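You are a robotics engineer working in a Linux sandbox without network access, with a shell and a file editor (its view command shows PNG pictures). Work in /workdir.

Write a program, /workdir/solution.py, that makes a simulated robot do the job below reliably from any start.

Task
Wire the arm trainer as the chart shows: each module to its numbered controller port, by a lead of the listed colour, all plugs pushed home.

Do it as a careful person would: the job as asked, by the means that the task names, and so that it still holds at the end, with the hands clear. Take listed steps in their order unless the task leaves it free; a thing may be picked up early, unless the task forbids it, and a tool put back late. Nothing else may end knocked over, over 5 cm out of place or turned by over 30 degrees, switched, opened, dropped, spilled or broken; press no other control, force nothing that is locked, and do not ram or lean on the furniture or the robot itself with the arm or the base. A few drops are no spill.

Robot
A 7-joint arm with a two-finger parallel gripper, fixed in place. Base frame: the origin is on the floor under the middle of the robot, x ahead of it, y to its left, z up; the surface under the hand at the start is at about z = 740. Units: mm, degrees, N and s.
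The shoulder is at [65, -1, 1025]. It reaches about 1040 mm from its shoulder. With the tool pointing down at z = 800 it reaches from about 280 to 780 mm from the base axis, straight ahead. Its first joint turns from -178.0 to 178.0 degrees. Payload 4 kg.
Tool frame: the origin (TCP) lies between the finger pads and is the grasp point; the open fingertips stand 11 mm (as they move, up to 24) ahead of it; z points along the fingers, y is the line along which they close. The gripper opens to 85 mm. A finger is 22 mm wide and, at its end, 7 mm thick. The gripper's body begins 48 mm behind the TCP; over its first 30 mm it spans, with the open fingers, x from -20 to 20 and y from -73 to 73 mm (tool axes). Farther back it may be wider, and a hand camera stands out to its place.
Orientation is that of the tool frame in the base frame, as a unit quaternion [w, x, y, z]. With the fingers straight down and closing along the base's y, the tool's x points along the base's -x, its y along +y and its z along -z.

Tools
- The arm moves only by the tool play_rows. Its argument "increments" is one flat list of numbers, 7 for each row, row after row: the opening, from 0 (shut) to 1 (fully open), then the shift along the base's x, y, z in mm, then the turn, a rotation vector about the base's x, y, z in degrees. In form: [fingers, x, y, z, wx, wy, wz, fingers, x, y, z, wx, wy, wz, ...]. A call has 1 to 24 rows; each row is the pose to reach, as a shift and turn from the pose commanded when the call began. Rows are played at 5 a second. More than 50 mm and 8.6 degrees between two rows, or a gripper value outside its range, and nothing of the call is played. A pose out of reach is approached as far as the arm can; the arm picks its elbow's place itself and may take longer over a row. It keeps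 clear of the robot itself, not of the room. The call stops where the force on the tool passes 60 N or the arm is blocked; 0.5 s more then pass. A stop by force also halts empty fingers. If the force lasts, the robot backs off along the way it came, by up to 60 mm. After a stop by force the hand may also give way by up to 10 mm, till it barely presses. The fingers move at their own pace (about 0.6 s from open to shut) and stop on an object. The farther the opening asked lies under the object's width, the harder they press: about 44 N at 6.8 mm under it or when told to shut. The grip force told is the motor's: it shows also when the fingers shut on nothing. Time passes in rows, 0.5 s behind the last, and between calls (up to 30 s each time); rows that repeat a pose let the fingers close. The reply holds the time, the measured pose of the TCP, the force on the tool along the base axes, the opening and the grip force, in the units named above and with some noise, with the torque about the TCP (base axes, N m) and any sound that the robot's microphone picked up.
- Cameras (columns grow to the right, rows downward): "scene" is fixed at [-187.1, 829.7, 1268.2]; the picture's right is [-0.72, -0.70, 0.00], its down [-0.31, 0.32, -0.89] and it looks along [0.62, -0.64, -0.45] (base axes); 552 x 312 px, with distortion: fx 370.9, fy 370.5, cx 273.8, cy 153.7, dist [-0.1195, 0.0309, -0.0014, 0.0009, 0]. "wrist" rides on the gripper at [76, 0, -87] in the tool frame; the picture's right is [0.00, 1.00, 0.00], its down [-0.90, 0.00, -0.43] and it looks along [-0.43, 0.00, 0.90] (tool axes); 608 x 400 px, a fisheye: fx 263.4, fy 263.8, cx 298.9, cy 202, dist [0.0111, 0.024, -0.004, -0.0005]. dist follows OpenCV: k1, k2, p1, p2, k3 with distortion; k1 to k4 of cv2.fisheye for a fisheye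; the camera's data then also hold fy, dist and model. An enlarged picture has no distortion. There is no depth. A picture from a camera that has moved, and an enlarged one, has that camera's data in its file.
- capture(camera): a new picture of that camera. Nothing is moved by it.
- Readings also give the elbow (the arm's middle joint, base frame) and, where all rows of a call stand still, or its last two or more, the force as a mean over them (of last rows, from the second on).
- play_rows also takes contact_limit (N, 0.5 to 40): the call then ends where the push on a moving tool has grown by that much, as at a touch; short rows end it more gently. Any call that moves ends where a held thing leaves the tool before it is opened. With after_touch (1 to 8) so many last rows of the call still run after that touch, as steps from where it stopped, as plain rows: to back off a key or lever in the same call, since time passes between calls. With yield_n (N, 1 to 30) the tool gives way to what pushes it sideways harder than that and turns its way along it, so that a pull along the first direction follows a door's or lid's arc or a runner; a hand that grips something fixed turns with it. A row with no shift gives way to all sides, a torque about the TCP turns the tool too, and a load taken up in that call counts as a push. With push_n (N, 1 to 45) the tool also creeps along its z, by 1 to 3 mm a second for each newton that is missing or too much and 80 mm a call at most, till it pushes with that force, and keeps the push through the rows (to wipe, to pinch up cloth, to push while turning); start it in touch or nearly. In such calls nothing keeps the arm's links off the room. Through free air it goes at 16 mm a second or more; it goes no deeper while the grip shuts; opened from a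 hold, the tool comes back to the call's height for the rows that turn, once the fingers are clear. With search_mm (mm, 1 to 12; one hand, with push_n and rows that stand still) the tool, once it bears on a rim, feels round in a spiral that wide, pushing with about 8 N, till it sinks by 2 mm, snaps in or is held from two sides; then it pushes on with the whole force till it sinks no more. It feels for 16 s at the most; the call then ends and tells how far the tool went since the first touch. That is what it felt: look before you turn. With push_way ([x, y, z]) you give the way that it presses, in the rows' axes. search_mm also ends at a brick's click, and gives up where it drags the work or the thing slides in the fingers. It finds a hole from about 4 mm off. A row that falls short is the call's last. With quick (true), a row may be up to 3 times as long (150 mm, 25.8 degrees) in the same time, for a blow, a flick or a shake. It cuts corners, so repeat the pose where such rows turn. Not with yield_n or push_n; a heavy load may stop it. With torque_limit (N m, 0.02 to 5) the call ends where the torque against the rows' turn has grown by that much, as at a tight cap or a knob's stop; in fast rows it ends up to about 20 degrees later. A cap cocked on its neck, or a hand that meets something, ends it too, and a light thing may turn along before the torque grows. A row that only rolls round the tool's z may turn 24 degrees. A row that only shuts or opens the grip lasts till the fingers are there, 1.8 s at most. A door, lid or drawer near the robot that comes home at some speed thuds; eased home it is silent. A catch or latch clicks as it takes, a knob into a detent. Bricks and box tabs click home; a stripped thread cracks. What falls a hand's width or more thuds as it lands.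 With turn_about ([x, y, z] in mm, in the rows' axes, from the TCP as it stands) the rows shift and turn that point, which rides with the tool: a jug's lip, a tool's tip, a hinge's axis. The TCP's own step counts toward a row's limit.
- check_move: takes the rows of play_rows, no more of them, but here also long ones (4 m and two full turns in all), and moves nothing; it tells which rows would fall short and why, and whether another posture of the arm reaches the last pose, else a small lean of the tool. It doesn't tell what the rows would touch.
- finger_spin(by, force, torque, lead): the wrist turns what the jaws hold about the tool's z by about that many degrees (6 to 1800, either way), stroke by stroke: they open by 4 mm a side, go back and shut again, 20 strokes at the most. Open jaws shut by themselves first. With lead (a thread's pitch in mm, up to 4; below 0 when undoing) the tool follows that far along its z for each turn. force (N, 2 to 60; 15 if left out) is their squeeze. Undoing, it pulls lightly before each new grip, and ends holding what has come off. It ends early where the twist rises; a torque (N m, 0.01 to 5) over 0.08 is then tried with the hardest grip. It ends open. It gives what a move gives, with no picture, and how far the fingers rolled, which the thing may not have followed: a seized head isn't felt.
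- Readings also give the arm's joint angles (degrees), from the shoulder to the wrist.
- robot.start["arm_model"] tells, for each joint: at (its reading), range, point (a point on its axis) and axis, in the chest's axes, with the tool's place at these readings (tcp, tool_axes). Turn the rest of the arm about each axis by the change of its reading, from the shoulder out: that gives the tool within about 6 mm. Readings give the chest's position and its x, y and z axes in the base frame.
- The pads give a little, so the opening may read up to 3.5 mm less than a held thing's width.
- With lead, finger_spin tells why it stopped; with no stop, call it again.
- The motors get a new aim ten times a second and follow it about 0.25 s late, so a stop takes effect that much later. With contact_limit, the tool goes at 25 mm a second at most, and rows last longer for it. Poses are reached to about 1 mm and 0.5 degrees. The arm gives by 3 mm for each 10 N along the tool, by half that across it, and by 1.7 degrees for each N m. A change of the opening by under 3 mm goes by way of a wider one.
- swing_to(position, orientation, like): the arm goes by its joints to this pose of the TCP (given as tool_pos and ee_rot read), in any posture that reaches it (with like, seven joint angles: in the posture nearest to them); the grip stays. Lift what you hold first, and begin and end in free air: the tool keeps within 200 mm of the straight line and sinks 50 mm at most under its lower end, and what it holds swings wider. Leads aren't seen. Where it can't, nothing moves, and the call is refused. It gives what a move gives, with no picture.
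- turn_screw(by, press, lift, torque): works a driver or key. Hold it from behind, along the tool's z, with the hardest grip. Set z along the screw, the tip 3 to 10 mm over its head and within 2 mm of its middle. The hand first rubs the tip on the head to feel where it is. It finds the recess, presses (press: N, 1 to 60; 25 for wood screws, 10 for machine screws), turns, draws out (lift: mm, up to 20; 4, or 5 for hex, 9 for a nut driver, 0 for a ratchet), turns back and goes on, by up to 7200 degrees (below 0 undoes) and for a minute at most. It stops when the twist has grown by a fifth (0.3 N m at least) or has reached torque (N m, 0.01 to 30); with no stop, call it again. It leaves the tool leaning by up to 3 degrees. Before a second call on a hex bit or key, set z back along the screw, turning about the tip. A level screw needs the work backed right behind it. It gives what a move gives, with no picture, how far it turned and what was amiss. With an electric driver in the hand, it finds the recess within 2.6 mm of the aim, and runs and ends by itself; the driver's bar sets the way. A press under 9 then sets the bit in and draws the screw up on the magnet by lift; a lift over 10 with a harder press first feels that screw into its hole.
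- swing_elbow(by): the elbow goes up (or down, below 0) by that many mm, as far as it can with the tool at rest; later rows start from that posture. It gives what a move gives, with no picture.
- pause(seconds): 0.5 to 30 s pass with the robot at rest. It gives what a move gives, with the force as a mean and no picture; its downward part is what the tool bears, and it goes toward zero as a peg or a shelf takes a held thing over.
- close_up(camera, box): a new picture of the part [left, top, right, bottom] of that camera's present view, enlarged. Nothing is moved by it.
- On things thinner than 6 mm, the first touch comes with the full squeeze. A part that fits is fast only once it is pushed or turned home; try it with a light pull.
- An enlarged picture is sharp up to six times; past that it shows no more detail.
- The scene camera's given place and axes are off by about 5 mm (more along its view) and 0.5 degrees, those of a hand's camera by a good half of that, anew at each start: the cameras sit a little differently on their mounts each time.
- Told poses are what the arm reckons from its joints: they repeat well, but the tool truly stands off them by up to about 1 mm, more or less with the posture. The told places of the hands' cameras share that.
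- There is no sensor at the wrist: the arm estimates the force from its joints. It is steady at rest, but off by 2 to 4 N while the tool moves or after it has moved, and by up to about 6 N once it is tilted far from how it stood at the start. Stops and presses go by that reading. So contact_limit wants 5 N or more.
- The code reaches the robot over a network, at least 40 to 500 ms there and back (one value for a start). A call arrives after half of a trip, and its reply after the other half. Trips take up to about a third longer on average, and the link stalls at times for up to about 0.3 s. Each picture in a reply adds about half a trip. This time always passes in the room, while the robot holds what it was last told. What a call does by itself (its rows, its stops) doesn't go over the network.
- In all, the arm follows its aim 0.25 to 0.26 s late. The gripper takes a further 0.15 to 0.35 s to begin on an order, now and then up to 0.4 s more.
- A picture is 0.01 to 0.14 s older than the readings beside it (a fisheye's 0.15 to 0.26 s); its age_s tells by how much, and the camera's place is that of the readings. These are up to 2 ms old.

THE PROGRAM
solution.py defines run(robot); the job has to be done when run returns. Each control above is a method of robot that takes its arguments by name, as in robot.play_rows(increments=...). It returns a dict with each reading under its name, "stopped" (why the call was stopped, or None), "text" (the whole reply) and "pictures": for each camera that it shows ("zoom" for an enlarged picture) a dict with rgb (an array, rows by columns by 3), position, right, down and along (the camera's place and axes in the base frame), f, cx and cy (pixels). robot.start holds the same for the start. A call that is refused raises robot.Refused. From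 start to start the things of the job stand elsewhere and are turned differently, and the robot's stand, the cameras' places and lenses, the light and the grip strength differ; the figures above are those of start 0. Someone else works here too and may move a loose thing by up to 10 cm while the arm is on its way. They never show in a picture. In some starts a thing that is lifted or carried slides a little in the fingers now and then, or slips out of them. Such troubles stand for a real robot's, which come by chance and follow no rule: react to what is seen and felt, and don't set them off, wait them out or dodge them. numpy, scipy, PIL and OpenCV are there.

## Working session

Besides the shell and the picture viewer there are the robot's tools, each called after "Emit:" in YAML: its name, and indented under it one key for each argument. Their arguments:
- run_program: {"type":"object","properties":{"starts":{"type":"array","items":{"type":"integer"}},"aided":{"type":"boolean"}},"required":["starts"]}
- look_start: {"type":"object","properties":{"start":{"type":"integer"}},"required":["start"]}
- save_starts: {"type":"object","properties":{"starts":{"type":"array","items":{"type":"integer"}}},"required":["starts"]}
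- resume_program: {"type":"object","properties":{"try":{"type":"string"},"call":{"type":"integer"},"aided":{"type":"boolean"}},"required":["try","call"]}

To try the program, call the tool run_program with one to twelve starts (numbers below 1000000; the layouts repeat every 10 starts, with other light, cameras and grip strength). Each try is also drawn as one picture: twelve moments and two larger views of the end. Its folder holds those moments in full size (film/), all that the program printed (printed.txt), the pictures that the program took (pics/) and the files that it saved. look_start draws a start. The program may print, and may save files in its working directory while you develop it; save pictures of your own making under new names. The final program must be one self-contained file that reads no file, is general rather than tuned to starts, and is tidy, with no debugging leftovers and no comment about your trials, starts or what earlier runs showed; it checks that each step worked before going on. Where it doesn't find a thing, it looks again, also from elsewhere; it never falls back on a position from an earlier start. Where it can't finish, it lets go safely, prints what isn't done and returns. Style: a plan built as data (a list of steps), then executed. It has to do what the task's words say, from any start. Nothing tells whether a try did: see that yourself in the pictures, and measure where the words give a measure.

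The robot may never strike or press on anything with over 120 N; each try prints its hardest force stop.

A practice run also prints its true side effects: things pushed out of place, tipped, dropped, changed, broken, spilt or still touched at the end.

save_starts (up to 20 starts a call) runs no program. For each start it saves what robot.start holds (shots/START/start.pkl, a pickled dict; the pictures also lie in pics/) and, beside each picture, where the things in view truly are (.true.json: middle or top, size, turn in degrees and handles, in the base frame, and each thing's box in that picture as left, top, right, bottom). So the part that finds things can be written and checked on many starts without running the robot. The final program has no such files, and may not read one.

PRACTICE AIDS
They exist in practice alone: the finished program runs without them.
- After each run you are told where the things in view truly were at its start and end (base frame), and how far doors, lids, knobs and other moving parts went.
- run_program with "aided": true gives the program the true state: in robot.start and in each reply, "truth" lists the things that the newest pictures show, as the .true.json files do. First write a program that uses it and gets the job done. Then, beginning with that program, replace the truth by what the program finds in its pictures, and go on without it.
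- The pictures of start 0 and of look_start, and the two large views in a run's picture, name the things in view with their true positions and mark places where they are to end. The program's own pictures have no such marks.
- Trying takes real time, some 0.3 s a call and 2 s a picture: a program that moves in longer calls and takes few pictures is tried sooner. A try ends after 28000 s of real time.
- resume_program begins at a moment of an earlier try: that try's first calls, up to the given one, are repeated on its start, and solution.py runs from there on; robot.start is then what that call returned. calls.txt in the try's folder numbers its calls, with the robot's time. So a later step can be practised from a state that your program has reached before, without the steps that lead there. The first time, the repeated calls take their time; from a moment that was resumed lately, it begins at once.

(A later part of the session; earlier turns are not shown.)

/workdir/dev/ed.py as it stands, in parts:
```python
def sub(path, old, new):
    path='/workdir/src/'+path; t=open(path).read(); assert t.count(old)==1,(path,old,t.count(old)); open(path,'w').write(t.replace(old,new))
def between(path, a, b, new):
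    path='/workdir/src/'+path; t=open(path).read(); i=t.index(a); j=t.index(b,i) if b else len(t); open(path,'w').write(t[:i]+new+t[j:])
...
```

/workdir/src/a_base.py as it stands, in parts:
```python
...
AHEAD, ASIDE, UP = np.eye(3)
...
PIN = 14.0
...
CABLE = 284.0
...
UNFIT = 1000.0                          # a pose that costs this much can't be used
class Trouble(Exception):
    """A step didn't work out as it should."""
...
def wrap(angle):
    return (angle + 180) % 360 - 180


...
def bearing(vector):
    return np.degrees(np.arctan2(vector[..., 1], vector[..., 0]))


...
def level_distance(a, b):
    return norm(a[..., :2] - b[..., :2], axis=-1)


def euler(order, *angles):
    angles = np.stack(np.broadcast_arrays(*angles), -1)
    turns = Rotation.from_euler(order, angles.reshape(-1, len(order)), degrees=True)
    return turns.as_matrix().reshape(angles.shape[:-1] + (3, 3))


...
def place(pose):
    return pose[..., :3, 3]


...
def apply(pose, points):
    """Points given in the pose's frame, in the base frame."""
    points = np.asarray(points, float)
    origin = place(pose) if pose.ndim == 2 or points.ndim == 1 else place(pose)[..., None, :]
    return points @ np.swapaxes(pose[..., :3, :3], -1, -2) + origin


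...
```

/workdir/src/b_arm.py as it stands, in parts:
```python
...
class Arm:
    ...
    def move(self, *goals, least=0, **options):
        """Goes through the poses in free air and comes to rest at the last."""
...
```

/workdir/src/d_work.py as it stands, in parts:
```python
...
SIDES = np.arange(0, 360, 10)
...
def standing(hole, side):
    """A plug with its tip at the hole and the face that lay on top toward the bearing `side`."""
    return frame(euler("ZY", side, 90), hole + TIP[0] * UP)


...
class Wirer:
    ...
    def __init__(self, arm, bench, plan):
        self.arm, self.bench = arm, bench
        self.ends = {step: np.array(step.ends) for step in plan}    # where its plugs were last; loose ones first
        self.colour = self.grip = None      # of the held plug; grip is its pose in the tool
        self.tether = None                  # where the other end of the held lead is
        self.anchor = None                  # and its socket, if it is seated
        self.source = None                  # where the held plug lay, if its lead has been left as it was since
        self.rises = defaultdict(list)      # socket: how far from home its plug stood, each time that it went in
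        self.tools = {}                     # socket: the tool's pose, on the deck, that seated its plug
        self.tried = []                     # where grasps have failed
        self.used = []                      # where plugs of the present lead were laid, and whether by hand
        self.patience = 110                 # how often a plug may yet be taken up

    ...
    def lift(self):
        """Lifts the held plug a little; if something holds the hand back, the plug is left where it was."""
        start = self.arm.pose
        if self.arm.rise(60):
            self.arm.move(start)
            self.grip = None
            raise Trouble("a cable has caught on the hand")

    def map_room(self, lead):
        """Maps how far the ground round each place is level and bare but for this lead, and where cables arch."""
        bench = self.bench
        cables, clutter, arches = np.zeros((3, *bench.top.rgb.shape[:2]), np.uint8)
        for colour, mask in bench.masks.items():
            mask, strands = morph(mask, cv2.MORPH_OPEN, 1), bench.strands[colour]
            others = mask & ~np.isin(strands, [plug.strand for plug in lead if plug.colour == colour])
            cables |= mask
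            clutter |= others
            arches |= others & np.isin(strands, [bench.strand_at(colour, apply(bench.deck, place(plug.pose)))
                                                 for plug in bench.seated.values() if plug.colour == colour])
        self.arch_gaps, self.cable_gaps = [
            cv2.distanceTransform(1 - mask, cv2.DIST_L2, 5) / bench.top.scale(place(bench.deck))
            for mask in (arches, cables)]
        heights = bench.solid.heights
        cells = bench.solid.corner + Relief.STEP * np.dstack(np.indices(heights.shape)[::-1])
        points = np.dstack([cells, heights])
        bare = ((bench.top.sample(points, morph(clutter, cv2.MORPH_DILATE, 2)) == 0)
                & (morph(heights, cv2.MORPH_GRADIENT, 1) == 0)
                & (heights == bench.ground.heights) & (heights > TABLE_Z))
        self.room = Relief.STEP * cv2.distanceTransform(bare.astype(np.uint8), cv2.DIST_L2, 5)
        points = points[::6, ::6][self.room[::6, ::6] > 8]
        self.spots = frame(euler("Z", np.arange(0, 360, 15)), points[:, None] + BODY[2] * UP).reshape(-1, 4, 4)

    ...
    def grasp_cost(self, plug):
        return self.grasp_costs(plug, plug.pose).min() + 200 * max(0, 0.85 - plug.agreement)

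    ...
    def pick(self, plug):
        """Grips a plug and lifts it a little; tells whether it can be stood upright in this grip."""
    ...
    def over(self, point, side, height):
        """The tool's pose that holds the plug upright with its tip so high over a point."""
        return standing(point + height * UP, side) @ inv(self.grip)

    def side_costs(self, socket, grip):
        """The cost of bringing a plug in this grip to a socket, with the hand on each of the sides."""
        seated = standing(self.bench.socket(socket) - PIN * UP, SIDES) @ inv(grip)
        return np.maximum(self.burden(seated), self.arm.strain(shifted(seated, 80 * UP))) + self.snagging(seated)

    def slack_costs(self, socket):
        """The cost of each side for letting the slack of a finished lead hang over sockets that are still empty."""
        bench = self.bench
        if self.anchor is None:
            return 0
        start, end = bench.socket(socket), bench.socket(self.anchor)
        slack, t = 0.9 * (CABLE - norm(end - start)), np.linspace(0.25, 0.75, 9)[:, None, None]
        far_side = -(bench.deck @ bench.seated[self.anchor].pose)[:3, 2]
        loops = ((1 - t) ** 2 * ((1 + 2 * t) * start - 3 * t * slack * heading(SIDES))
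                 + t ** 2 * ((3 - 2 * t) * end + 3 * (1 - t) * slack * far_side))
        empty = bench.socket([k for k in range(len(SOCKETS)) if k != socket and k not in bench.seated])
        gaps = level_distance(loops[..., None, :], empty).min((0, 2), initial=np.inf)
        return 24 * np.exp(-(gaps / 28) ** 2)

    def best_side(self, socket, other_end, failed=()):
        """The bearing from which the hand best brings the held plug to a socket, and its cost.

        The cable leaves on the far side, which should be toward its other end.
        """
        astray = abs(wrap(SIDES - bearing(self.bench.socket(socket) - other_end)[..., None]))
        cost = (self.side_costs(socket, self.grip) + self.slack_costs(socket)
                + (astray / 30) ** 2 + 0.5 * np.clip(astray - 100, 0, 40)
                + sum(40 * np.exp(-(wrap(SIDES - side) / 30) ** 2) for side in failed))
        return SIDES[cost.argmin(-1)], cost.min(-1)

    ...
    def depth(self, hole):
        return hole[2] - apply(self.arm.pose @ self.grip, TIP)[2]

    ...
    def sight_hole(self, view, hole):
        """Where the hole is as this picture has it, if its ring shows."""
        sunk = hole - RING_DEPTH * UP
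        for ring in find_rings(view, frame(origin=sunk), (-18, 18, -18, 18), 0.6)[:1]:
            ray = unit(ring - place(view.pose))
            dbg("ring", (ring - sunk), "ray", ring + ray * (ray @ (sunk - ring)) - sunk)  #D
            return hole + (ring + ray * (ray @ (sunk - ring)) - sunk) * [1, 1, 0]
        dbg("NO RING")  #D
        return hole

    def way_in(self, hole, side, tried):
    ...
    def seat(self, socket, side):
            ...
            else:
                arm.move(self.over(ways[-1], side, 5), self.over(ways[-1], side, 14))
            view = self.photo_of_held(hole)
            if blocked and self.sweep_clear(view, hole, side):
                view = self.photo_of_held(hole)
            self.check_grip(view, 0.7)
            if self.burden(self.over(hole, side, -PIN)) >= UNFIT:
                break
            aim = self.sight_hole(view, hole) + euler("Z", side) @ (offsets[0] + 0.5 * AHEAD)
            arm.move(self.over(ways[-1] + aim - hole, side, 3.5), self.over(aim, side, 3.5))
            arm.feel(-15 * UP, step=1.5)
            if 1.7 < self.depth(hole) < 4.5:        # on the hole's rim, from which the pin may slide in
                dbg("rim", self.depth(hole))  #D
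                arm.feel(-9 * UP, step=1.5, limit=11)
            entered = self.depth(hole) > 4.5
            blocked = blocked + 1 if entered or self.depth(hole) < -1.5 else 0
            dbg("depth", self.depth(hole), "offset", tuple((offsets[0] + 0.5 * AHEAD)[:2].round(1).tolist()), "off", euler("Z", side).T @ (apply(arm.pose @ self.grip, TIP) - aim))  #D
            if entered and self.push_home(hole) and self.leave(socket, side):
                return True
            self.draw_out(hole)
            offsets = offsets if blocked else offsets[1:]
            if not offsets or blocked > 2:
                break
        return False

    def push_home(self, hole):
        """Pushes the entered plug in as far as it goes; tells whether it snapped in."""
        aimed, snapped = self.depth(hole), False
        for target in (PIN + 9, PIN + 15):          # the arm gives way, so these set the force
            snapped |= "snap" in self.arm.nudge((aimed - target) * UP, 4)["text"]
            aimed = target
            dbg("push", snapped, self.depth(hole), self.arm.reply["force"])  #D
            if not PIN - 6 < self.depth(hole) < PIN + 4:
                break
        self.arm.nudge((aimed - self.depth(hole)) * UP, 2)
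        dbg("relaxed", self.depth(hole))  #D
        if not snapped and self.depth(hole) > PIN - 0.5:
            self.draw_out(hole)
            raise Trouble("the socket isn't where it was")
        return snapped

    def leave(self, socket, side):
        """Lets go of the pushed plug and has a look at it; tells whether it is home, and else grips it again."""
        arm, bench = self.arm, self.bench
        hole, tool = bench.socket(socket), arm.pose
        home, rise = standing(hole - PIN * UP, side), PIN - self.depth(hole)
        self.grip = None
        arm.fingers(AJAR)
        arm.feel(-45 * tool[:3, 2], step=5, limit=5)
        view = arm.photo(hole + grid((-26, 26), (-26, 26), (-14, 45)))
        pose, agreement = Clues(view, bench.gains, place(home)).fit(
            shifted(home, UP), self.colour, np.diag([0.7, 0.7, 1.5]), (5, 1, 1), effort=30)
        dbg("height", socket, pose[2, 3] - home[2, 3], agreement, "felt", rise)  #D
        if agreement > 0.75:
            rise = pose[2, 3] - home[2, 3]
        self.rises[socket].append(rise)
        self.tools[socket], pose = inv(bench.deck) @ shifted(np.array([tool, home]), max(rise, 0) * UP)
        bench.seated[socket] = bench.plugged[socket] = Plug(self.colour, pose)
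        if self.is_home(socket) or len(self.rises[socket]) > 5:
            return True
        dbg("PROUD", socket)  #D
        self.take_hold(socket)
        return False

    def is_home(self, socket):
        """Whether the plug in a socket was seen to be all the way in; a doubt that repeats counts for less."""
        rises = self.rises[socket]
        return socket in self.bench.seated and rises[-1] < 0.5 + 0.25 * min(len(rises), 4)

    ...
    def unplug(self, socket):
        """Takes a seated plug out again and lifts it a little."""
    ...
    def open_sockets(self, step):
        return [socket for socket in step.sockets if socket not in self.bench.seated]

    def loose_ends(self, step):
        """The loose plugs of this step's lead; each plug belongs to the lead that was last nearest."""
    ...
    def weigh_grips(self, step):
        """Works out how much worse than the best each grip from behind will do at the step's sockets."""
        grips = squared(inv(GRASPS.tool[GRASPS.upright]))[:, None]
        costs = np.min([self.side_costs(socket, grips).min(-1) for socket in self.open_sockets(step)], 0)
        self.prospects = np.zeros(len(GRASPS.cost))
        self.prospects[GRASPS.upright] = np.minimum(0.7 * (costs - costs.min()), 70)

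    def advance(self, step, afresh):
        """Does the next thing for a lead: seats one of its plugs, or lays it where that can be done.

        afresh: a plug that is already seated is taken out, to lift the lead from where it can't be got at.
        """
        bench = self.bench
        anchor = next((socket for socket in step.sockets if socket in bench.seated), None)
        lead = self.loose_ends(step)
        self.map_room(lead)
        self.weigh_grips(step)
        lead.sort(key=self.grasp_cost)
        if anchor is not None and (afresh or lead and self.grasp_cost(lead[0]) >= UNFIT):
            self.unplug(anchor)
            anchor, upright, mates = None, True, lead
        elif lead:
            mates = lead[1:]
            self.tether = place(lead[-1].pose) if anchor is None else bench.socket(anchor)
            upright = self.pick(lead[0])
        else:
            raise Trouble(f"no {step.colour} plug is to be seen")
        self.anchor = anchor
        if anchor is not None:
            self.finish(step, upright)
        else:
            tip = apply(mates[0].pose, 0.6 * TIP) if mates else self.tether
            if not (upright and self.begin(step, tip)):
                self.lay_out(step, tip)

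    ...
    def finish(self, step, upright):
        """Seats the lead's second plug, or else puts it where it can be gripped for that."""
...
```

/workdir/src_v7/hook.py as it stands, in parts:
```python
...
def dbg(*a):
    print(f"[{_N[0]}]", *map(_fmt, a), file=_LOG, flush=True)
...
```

```bash
cd /workdir/dev; cat > hi2.py <<'E'
import re,glob,os,numpy as np
rows=[]
for d in sorted(glob.glob('/workdir/runs/024*')):
    ring=None; R=[]
    for l in open(d+'/log.txt'):
        m=re.match(r'\[(\d+)\] ring .* ray \[(.*)\]',l)
        if m: ring=eval(m[2])[2]
        if 'NO RING' in l: ring=None
        m=re.match(r'\[(\d+)\] height (\d+) (\S+) (\S+) felt (\S+)',l)
        if m: R.append((d[-2:],int(m[1]),int(m[2]),float(m[3]),float(m[4]),float(m[5]),np.nan if ring is None else ring))
    rows+=R
    print(d[-2:],' '.join(f"{r[2]}:{r[3]:.1f}/{r[3]-r[6]:.1f}{'?' if r[4]<=.75 else ''}" for r in R))
A=np.array([r[3:] for r in rows]); ok=(A[:,1]>0.75)&np.isfinite(A[:,3])&(A[:,0]-A[:,3]<0.6)
print(ok.sum(),np.polyfit(A[ok,3],A[ok,0],1),(A[ok,0]-A[ok,3]).mean(),(A[ok,0]-A[ok,3]).std(),A[ok,0].std(), np.histogram((A[:,0]-A[:,3])[A[:,1]>0.6],np.arange(-1.2,2.6,0.2)))
E
python hi2.py
```

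```text
60 12:-0.0/-0.6 4:-0.3/-0.9 0:-0.0/-0.4 14:-0.4/-0.8 1:-0.6/-1.1 13:0.2/-0.3 18:-0.1/-0.3 2:-0.2/nan? 10:0.2/-0.3 3:0.1/-0.3 11:1.5/0.7 11:1.6/1.0 11:1.7/1.3 11:2.2/1.6 11:1.9/1.5 11:2.5/nan 5:-0.1/-0.5 15:-0.3/-0.6 9:-0.0/-0.7 16:0.2/-0.4 16:0.1/-0.8 8:0.2/-0.3 16:-0.2/-0.9 7:-0.6/nan? 17:0.2/-0.6 19:0.5/-0.2 6:0.4/-0.2
61 12:-0.6/-0.9 4:-0.2/-0.4 0:-0.8/-1.1 14:-0.4/-0.8 1:-0.8/-0.9 13:-0.1/-0.4 18:-0.1/-0.6 2:-0.5/nan? 10:-0.3/-0.4 3:-0.2/-0.4 11:-0.1/-0.2 5:-0.3/-0.7 15:0.3/nan 9:-0.6/-0.7 8:-0.2/nan? 16:-0.7/-0.6 17:-0.0/-0.6 7:-0.1/nan? 19:-0.4/-0.8? 6:-0.2/-0.3
62 12:0.3/-0.0 4:-0.2/-0.5 0:-1.1/-1.0 14:-1.1/-1.1 1:-0.8/-0.9 13:-1.1/-0.6 18:-0.5/-0.3 2:-0.7/nan? 10:-0.1/0.0 3:-0.8/-0.4 11:-0.2/0.7 5:-0.9/-0.2 15:-0.0/0.3 9:-0.6/0.1 8:-0.8/0.0 16:-0.7/-0.5 7:-0.0/nan? 17:-1.5/-2.4 19:-0.9/0.1 6:-0.5/-0.5
63 12:1.1/-0.2 12:1.6/0.5 12:0.9/-0.2 4:-0.1/-1.3 0:0.6/-0.4? 14:0.7/-0.1 1:0.6/-0.2 13:0.3/nan 18:0.9/0.2 18:0.7/-0.0 2:1.0/-0.3 2:1.0/-0.1 10:0.1/-0.8 3:0.5/-0.2 11:0.7/nan 5:0.0/-0.5 15:1.4/0.2 15:0.4/-0.7 9:0.3/-0.0 8:1.0/-0.7 8:1.5/0.1 8:1.1/-0.4 16:0.3/-0.5 7:1.9/nan 7:1.0/nan? 17:0.4/-1.7 19:0.4/0.0 6:0.9/nan 6:1.0/nan 6:1.0/-0.2
64 12:-0.1/-0.7 4:-0.6/-0.8 0:0.1/-0.4 14:-0.6/-0.8 1:-0.5/-0.7 13:-0.6/-1.0 18:-0.7/-0.9 2:-0.2/-0.7 10:-0.3/-0.6 3:-0.8/-1.1 11:2.5/2.5 11:0.9/0.8 5:-0.3/-0.6 15:-0.1/-0.5 9:1.3/1.0 9:-0.7/-0.9 16:-0.8/-1.2 8:-0.2/-0.5 17:0.1/-0.2 7:-0.7/nan 19:-0.3/-0.5 6:-0.3/-0.4
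65 12:-0.3/-0.8 4:-0.6/-1.0 0:-0.7/-0.8 14:-0.5/-0.7 1:-0.6/-0.9 13:-1.1/-1.3 18:-0.5/-0.5 2:-0.6/nan? 10:-0.6/-0.8 3:-0.8/-0.9 11:-0.0/-0.1 5:-0.5/-0.8 15:-0.7/-1.1 9:-0.3/-0.6 8:1.1/nan? 16:-0.4/-0.6 17:-0.1/-0.5 7:-0.2/nan 19:-0.0/-0.3 6:-1.7/-2.2
66 12:-0.6/-0.8 12:-0.6/-0.8 4:-0.7/-1.5 0:1.6/1.3 0:1.7/1.6 0:2.2/2.1? 14:-0.7/-0.8 1:-0.2/0.3 13:-0.3/-0.8 18:-0.2/-0.5 2:0.0/0.1 10:-0.2/-0.7 3:-0.5/-0.8 11:-0.7/-0.6 5:-0.1/-0.6 15:-0.7/-0.8 9:-0.6/-0.9 16:-0.3/-0.6 8:-0.9/-0.9 17:-0.6/-2.2 7:-0.4/-0.6? 19:-0.3/-0.5 6:-0.1/-0.3
67 12:-0.2/-0.6 4:0.0/-0.7 0:-0.3/-0.6 14:-0.4/-0.3 1:-0.9/-0.8 13:0.1/nan 18:0.1/-0.3 2:-0.5/-0.7 10:-0.8/-1.3 3:-1.0/-1.3 11:0.2/-0.3 5:-0.6/-0.7 15:-0.0/-1.0 9:1.1/0.9 9:0.6/0.5 8:-0.2/-0.2 16:-0.7/-0.9 7:1.1/nan? 17:-0.5/-1.0 19:-0.4/-0.0 6:-0.1/-0.2
68 12:-0.1/-0.3 4:-0.4/-0.8 0:-0.8/-1.0 14:-0.4/-0.5 1:-0.4/-0.5 13:-0.1/nan 18:-1.1/-1.2 2:-0.7/nan? 10:-0.5/-0.4 3:-0.5/-0.8 11:0.0/-0.2 5:-0.8/-0.9 15:-0.1/-0.2 9:-0.8/-0.8 8:0.1/0.3 16:-0.6/-0.8 17:-0.3/-0.5 7:-0.2/nan? 19:-0.4/-0.4 6:-0.3/nan
69 12:0.2/-0.4 4:-0.4/-1.2 0:-0.1/-0.4 14:-0.2/-0.4 1:-0.6/-0.8 13:-0.2/-0.0 18:-0.1/-0.3 2:0.4/nan? 10:-0.2/-0.9 3:0.2/0.1 11:1.9/1.9 11:2.1/nan? 5:-0.3/-0.7 15:-1.2/-1.0 9:-0.1/-0.5 8:-0.0/-0.5? 16:0.1/-0.4 17:-0.2/-0.3 7:0.3/nan? 19:0.4/nan 6:0.1/-0.1
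177 [ 0.74244339 -0.48166036] -0.5694915254237288 0.44359506040058355 0.5385966706612837 (array([ 9, 26, 37, 33, 33, 17,  8,  5,  2,  2,  3,  1,  2,  2,  1,  1,  1,
        0]), array([-1.20000000e+00, -1.00000000e+00, -8.00000000e-01, -6.00000000e-01,
       -4.00000000e-01, -2.00000000e-01, -2.22044605e-16,  2.00000000e-01,
        4.00000000e-01,  6.00000000e-01,  8.00000000e-01,  1.00000000e+00,
        1.20000000e+00,  1.40000000e+00,  1.60000000e+00,  1.80000000e+00,
        2.00000000e+00,  2.20000000e+00,  2.40000000e+00]))
```

```bash
cd /workdir/dev; cat > e42.py <<'E'
from ed import *
sub(D,'''        slack, t = 0.9 * (CABLE - norm(end - start)), np.linspace(0.25, 0.75, 9)[:, None, None]
''','''        slack, t = 0.85 * (CABLE - norm(end - start)), np.linspace(0.22, 0.78, 9)[:, None, None]
''')
sub(D,'''        gaps = level_distance(loops[..., None, :], empty).min((0, 2), initial=np.inf)
        return 24 * np.exp(-(gaps / 28) ** 2)
''','''        return 30 * np.exp(-(level_distance(loops[..., None, :], empty).min(0) / 30) ** 2).sum(-1)
''')
sub(D,'''        The cable leaves on the far side, which should be toward its other end.
        """
        astray = abs(wrap(SIDES - bearing(self.bench.socket(socket) - other_end)[..., None]))
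        cost = (self.side_costs(socket, self.grip) + self.slack_costs(socket)
                + (astray / 30) ** 2 + 0.5 * np.clip(astray - 100, 0, 40)
''','''        The cable leaves on the far side, which should be toward its other end;
        with much slack rather past that, or it would curl.
        """
        chord = self.bench.socket(socket) - other_end
        astray = abs(wrap(SIDES - bearing(chord)[..., None]))
        ideal = np.clip(160 - norm(chord, axis=-1, keepdims=True), 0, 45) * (self.anchor is not None)
        cost = (self.side_costs(socket, self.grip) + self.slack_costs(socket)
                + ((astray - ideal) / 30) ** 2 + 0.5 * np.clip(astray - 100, 0, 40)
''')
sub(D,'''        start = self.arm.pose
        try:
            self.arm.move(*poses, contact_limit=15)
        except Trouble:
            passed = norm(place(poses) - place(self.arm.pose), axis=1).argmin()
            self.arm.move(*poses[:passed][::-1], start)
            raise
''','''        start, half = self.arm.pose, len(poses) // 2
        try:
            self.arm.move(*poses[:half + 1], contact_limit=15)      # a caught lead shows as it comes taut
        except Trouble:
            passed = norm(place(poses) - place(self.arm.pose), axis=1).argmin()
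            self.arm.move(*poses[:passed][::-1], start)
            raise
        self.arm.move(*poses[half:])                                # briskly, to swing the slack ahead
''')
sub(D,'''        costs = np.min([self.side_costs(socket, grips).min(-1) for socket in self.open_sockets(step)], 0)
''','''        costs = np.min([(self.side_costs(socket, grips) + self.slack_costs(socket)).min(-1)
                        for socket in self.open_sockets(step)], 0)
''')
between(D,'''        bench = self.bench
        anchor = next(''','''        else:
            tip = apply(mates[0]''','''        bench = self.bench
        self.anchor = next((socket for socket in step.sockets if socket in bench.seated), None)
        lead = self.loose_ends(step)
        self.map_room(lead)
        self.weigh_grips(step)
        lead.sort(key=self.grasp_cost)
        if self.anchor is not None and (afresh or lead and self.grasp_cost(lead[0]) >= UNFIT):
            self.unplug(self.anchor)
            self.anchor, upright, mates = None, True, lead
        elif lead:
            mates = lead[1:]
            self.tether = place(lead[-1].pose) if self.anchor is None else bench.socket(self.anchor)
            upright = self.pick(lead[0])
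        else:
            raise Trouble(f"no {step.colour} plug is to be seen")
        if self.anchor is not None:
            self.finish(step, upright)
''')
# height check
sub(D,'''        self.rises = defaultdict(list)      # socket: how far from home its plug stood, each time that it went in
''','''        self.heights = {}                   # socket: how high its plug was seen to stand, from the reckoned home
        self.rises = defaultdict(list)      # socket: how much higher than most its plug stood, each time it went in
''')
sub(D,'''        home, rise = standing(hole - PIN * UP, side), PIN - self.depth(hole)
''','''        home, felt = standing(hole - PIN * UP, side), PIN - self.depth(hole)
''')
between(D,'''        dbg("height", socket''','''        self.rises[socket].append(rise)''','''        if agreement > 0.75:
            self.heights[socket] = pose[2, 3] - home[2, 3]
        rise = pose[2, 3] - home[2, 3] - np.median([-0.3, *self.heights.values()])
        dbg("height", socket, rise, agreement, "felt", felt)  #D
        if agreement <= (0.6 if rise > 1.3 else 0.75):      # other plugs hide it
            rise = felt - 0.5
''')
sub(D,'''rises[-1] < 0.5 + 0.25 * min(len(rises), 4)''','''rises[-1] < (0.8 if len(rises) < 4 else 1.2)''')
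# ring seen
sub(D,'''        """Where the hole is as this picture has it, if its ring shows."""''','''        """Where the hole is as this picture has it, and whether its ring shows at all."""''')
sub(D,'''- sunk) * [1, 1, 0]
        dbg("NO RING")  #D
        return hole
''','''- sunk) * [1, 1, 0], True
        dbg("NO RING")  #D
        return hole, False
''')
sub(D,'''            aim = self.sight_hole(view, hole) + euler("Z", side) @ (offsets[0] + 0.5 * AHEAD)
            arm.move(self.over(ways[-1] + aim - hole, side, 3.5), self.over(aim, side, 3.5))
''','''            aim, seen = self.sight_hole(view, hole)
            aim = aim + euler("Z", side) @ (offsets[0] + 0.5 * AHEAD)
            arm.move(self.over(ways[-1] + aim - hole, side, 2.5), self.over(aim, side, 2.5))
''')
sub(D,'''self.push_home(hole) and self.leave''','''self.push_home(hole, seen) and self.leave''')
sub(D,'''    def push_home(self, hole):''','''    def push_home(self, hole, seen):''')
sub(D,'''        if not snapped and self.depth(hole) > PIN - 0.5:''','''        if not snapped and self.depth(hole) > (PIN + 4 if seen else PIN - 0.5):''')
E
cat ed.py; python e42.py; cd ..; python build.py; sed -n '/def advance/,/def begin/p;/def leave/,/def take_hold/p' src/d_work.py
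```

```text
def sub(path, old, new):
    path='/workdir/src/'+path; t=open(path).read(); assert t.count(old)==1,(path,old,t.count(old)); open(path,'w').write(t.replace(old,new))
def between(path, a, b, new):
    path='/workdir/src/'+path; t=open(path).read(); i=t.index(a); j=t.index(b,i) if b else len(t); open(path,'w').write(t[:i]+new+t[j:])
A,B,C,D='a_base.py','b_arm.py','c_survey.py','d_work.py'
1870 lines
    def leave(self, socket, side):
        """Lets go of the pushed plug and has a look at it; tells whether it is home, and else grips it again."""
        arm, bench = self.arm, self.bench
        hole, tool = bench.socket(socket), arm.pose
        home, felt = standing(hole - PIN * UP, side), PIN - self.depth(hole)
        self.grip = None
        arm.fingers(AJAR)
        arm.feel(-45 * tool[:3, 2], step=5, limit=5)
        view = arm.photo(hole + grid((-26, 26), (-26, 26), (-14, 45)))
        pose, agreement = Clues(view, bench.gains, place(home)).fit(
            shifted(home, UP), self.colour, np.diag([0.7, 0.7, 1.5]), (5, 1, 1), effort=30)
        if agreement > 0.75:
            self.heights[socket] = pose[2, 3] - home[2, 3]
        rise = pose[2, 3] - home[2, 3] - np.median([-0.3, *self.heights.values()])
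        dbg("height", socket, rise, agreement, "felt", felt)  #D
        if agreement <= (0.6 if rise > 1.3 else 0.75):      # other plugs hide it
            rise = felt - 0.5
        self.rises[socket].append(rise)
        self.tools[socket], pose = inv(bench.deck) @ shifted(np.array([tool, home]), max(rise, 0) * UP)
        bench.seated[socket] = bench.plugged[socket] = Plug(self.colour, pose)
        if self.is_home(socket) or len(self.rises[socket]) > 5:
            return True
        dbg("PROUD", socket)  #D
        self.take_hold(socket)
        return False

    def is_home(self, socket):
        """Whether the plug in a socket was seen to be all the way in; a doubt that repeats counts for less."""
        rises = self.rises[socket]
        return socket in self.bench.seated and rises[-1] < (0.8 if len(rises) < 4 else 1.2)

    def take_hold(self, socket):
    def advance(self, step, afresh):
        """Does the next thing for a lead: seats one of its plugs, or lays it where that can be done.

        afresh: a plug that is already seated is taken out, to lift the lead from where it can't be got at.
        """
        bench = self.bench
        self.anchor = next((socket for socket in step.sockets if socket in bench.seated), None)
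        lead = self.loose_ends(step)
        self.map_room(lead)
        self.weigh_grips(step)
        lead.sort(key=self.grasp_cost)
        if self.anchor is not None and (afresh or lead and self.grasp_cost(lead[0]) >= UNFIT):
            self.unplug(self.anchor)
            self.anchor, upright, mates = None, True, lead
        elif lead:
            mates = lead[1:]
            self.tether = place(lead[-1].pose) if self.anchor is None else bench.socket(self.anchor)
            upright = self.pick(lead[0])
        else:
            raise Trouble(f"no {step.colour} plug is to be seen")
        if self.anchor is not None:
            self.finish(step, upright)
        else:
            tip = apply(mates[0].pose, 0.6 * TIP) if mates else self.tether
            if not (upright and self.begin(step, tip)):
                self.lay_out(step, tip)

    def begin(self, step, tip):
```

```bash
cd /workdir; ls; ls src dev; wc -l src/*; cat build.py
```

```text
build.py
dev
pics
runs
shots
solution.py
src
src_v1
src_v2
src_v3
src_v4
src_v5
src_v6
src_v7
start0
v
dev:
back.py
base.py
base2.py
begins.py
body.py
body2.py
body3.py
column.py
e1.py
e2.py
e20.py
e21.py
e22.py
e23.py
e24.py
e25.py
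e26.py
e3.py
e4.py
e40.py
e41.py
e42.py
e5.py
e6.py
e7.py
ed.py
ef.py
expA.py
expB.py
expC.py
expD.py
expE.py
expF.py
first.py
heights.py
held1.py
hi.py
hi2.py
htime.py
lays.py
lg.sh
loops.py
m1.py
m2.py
m3.py
m4.py
m5.py
m6.py
mast.py
mast2.py
miss.py
noring.py
oy.py
p5.py
ph.py
plan_test.py
plans.py
psheet.py
push.py
rings.py
rp.py
se.py
sheet.py
shifts.py
sides.py
sides2.py
sides3.py
sides4.py
summ.py
t.py
t1.py
tops.py
vis0.py

src:
a_base.py
b_arm.py
c_survey.py
d_work.py
hook.py
  383 src/a_base.py
  203 src/b_arm.py
  406 src/c_survey.py
  816 src/d_work.py
   62 src/hook.py
 1870 total
"""build.py [final | extra.py ...]: joins src/ into solution.py"""
import sys,glob,re
text=''.join(open(f).read() for f in sorted(glob.glob('/workdir/src/[a-z]_*.py')))
if sys.argv[1:2]==['final']:
    text=''.join(l for l in text.splitlines(True) if not l.rstrip().endswith('#D')).rstrip()+'\n'
else:
    text+=''.join(open(f).read() for f in sys.argv[1:])+open('/workdir/src/hook.py').read()
open('/workdir/solution.py','w').write(text); compile(text,'solution.py','exec'); print(len(text.splitlines()),'lines')
```

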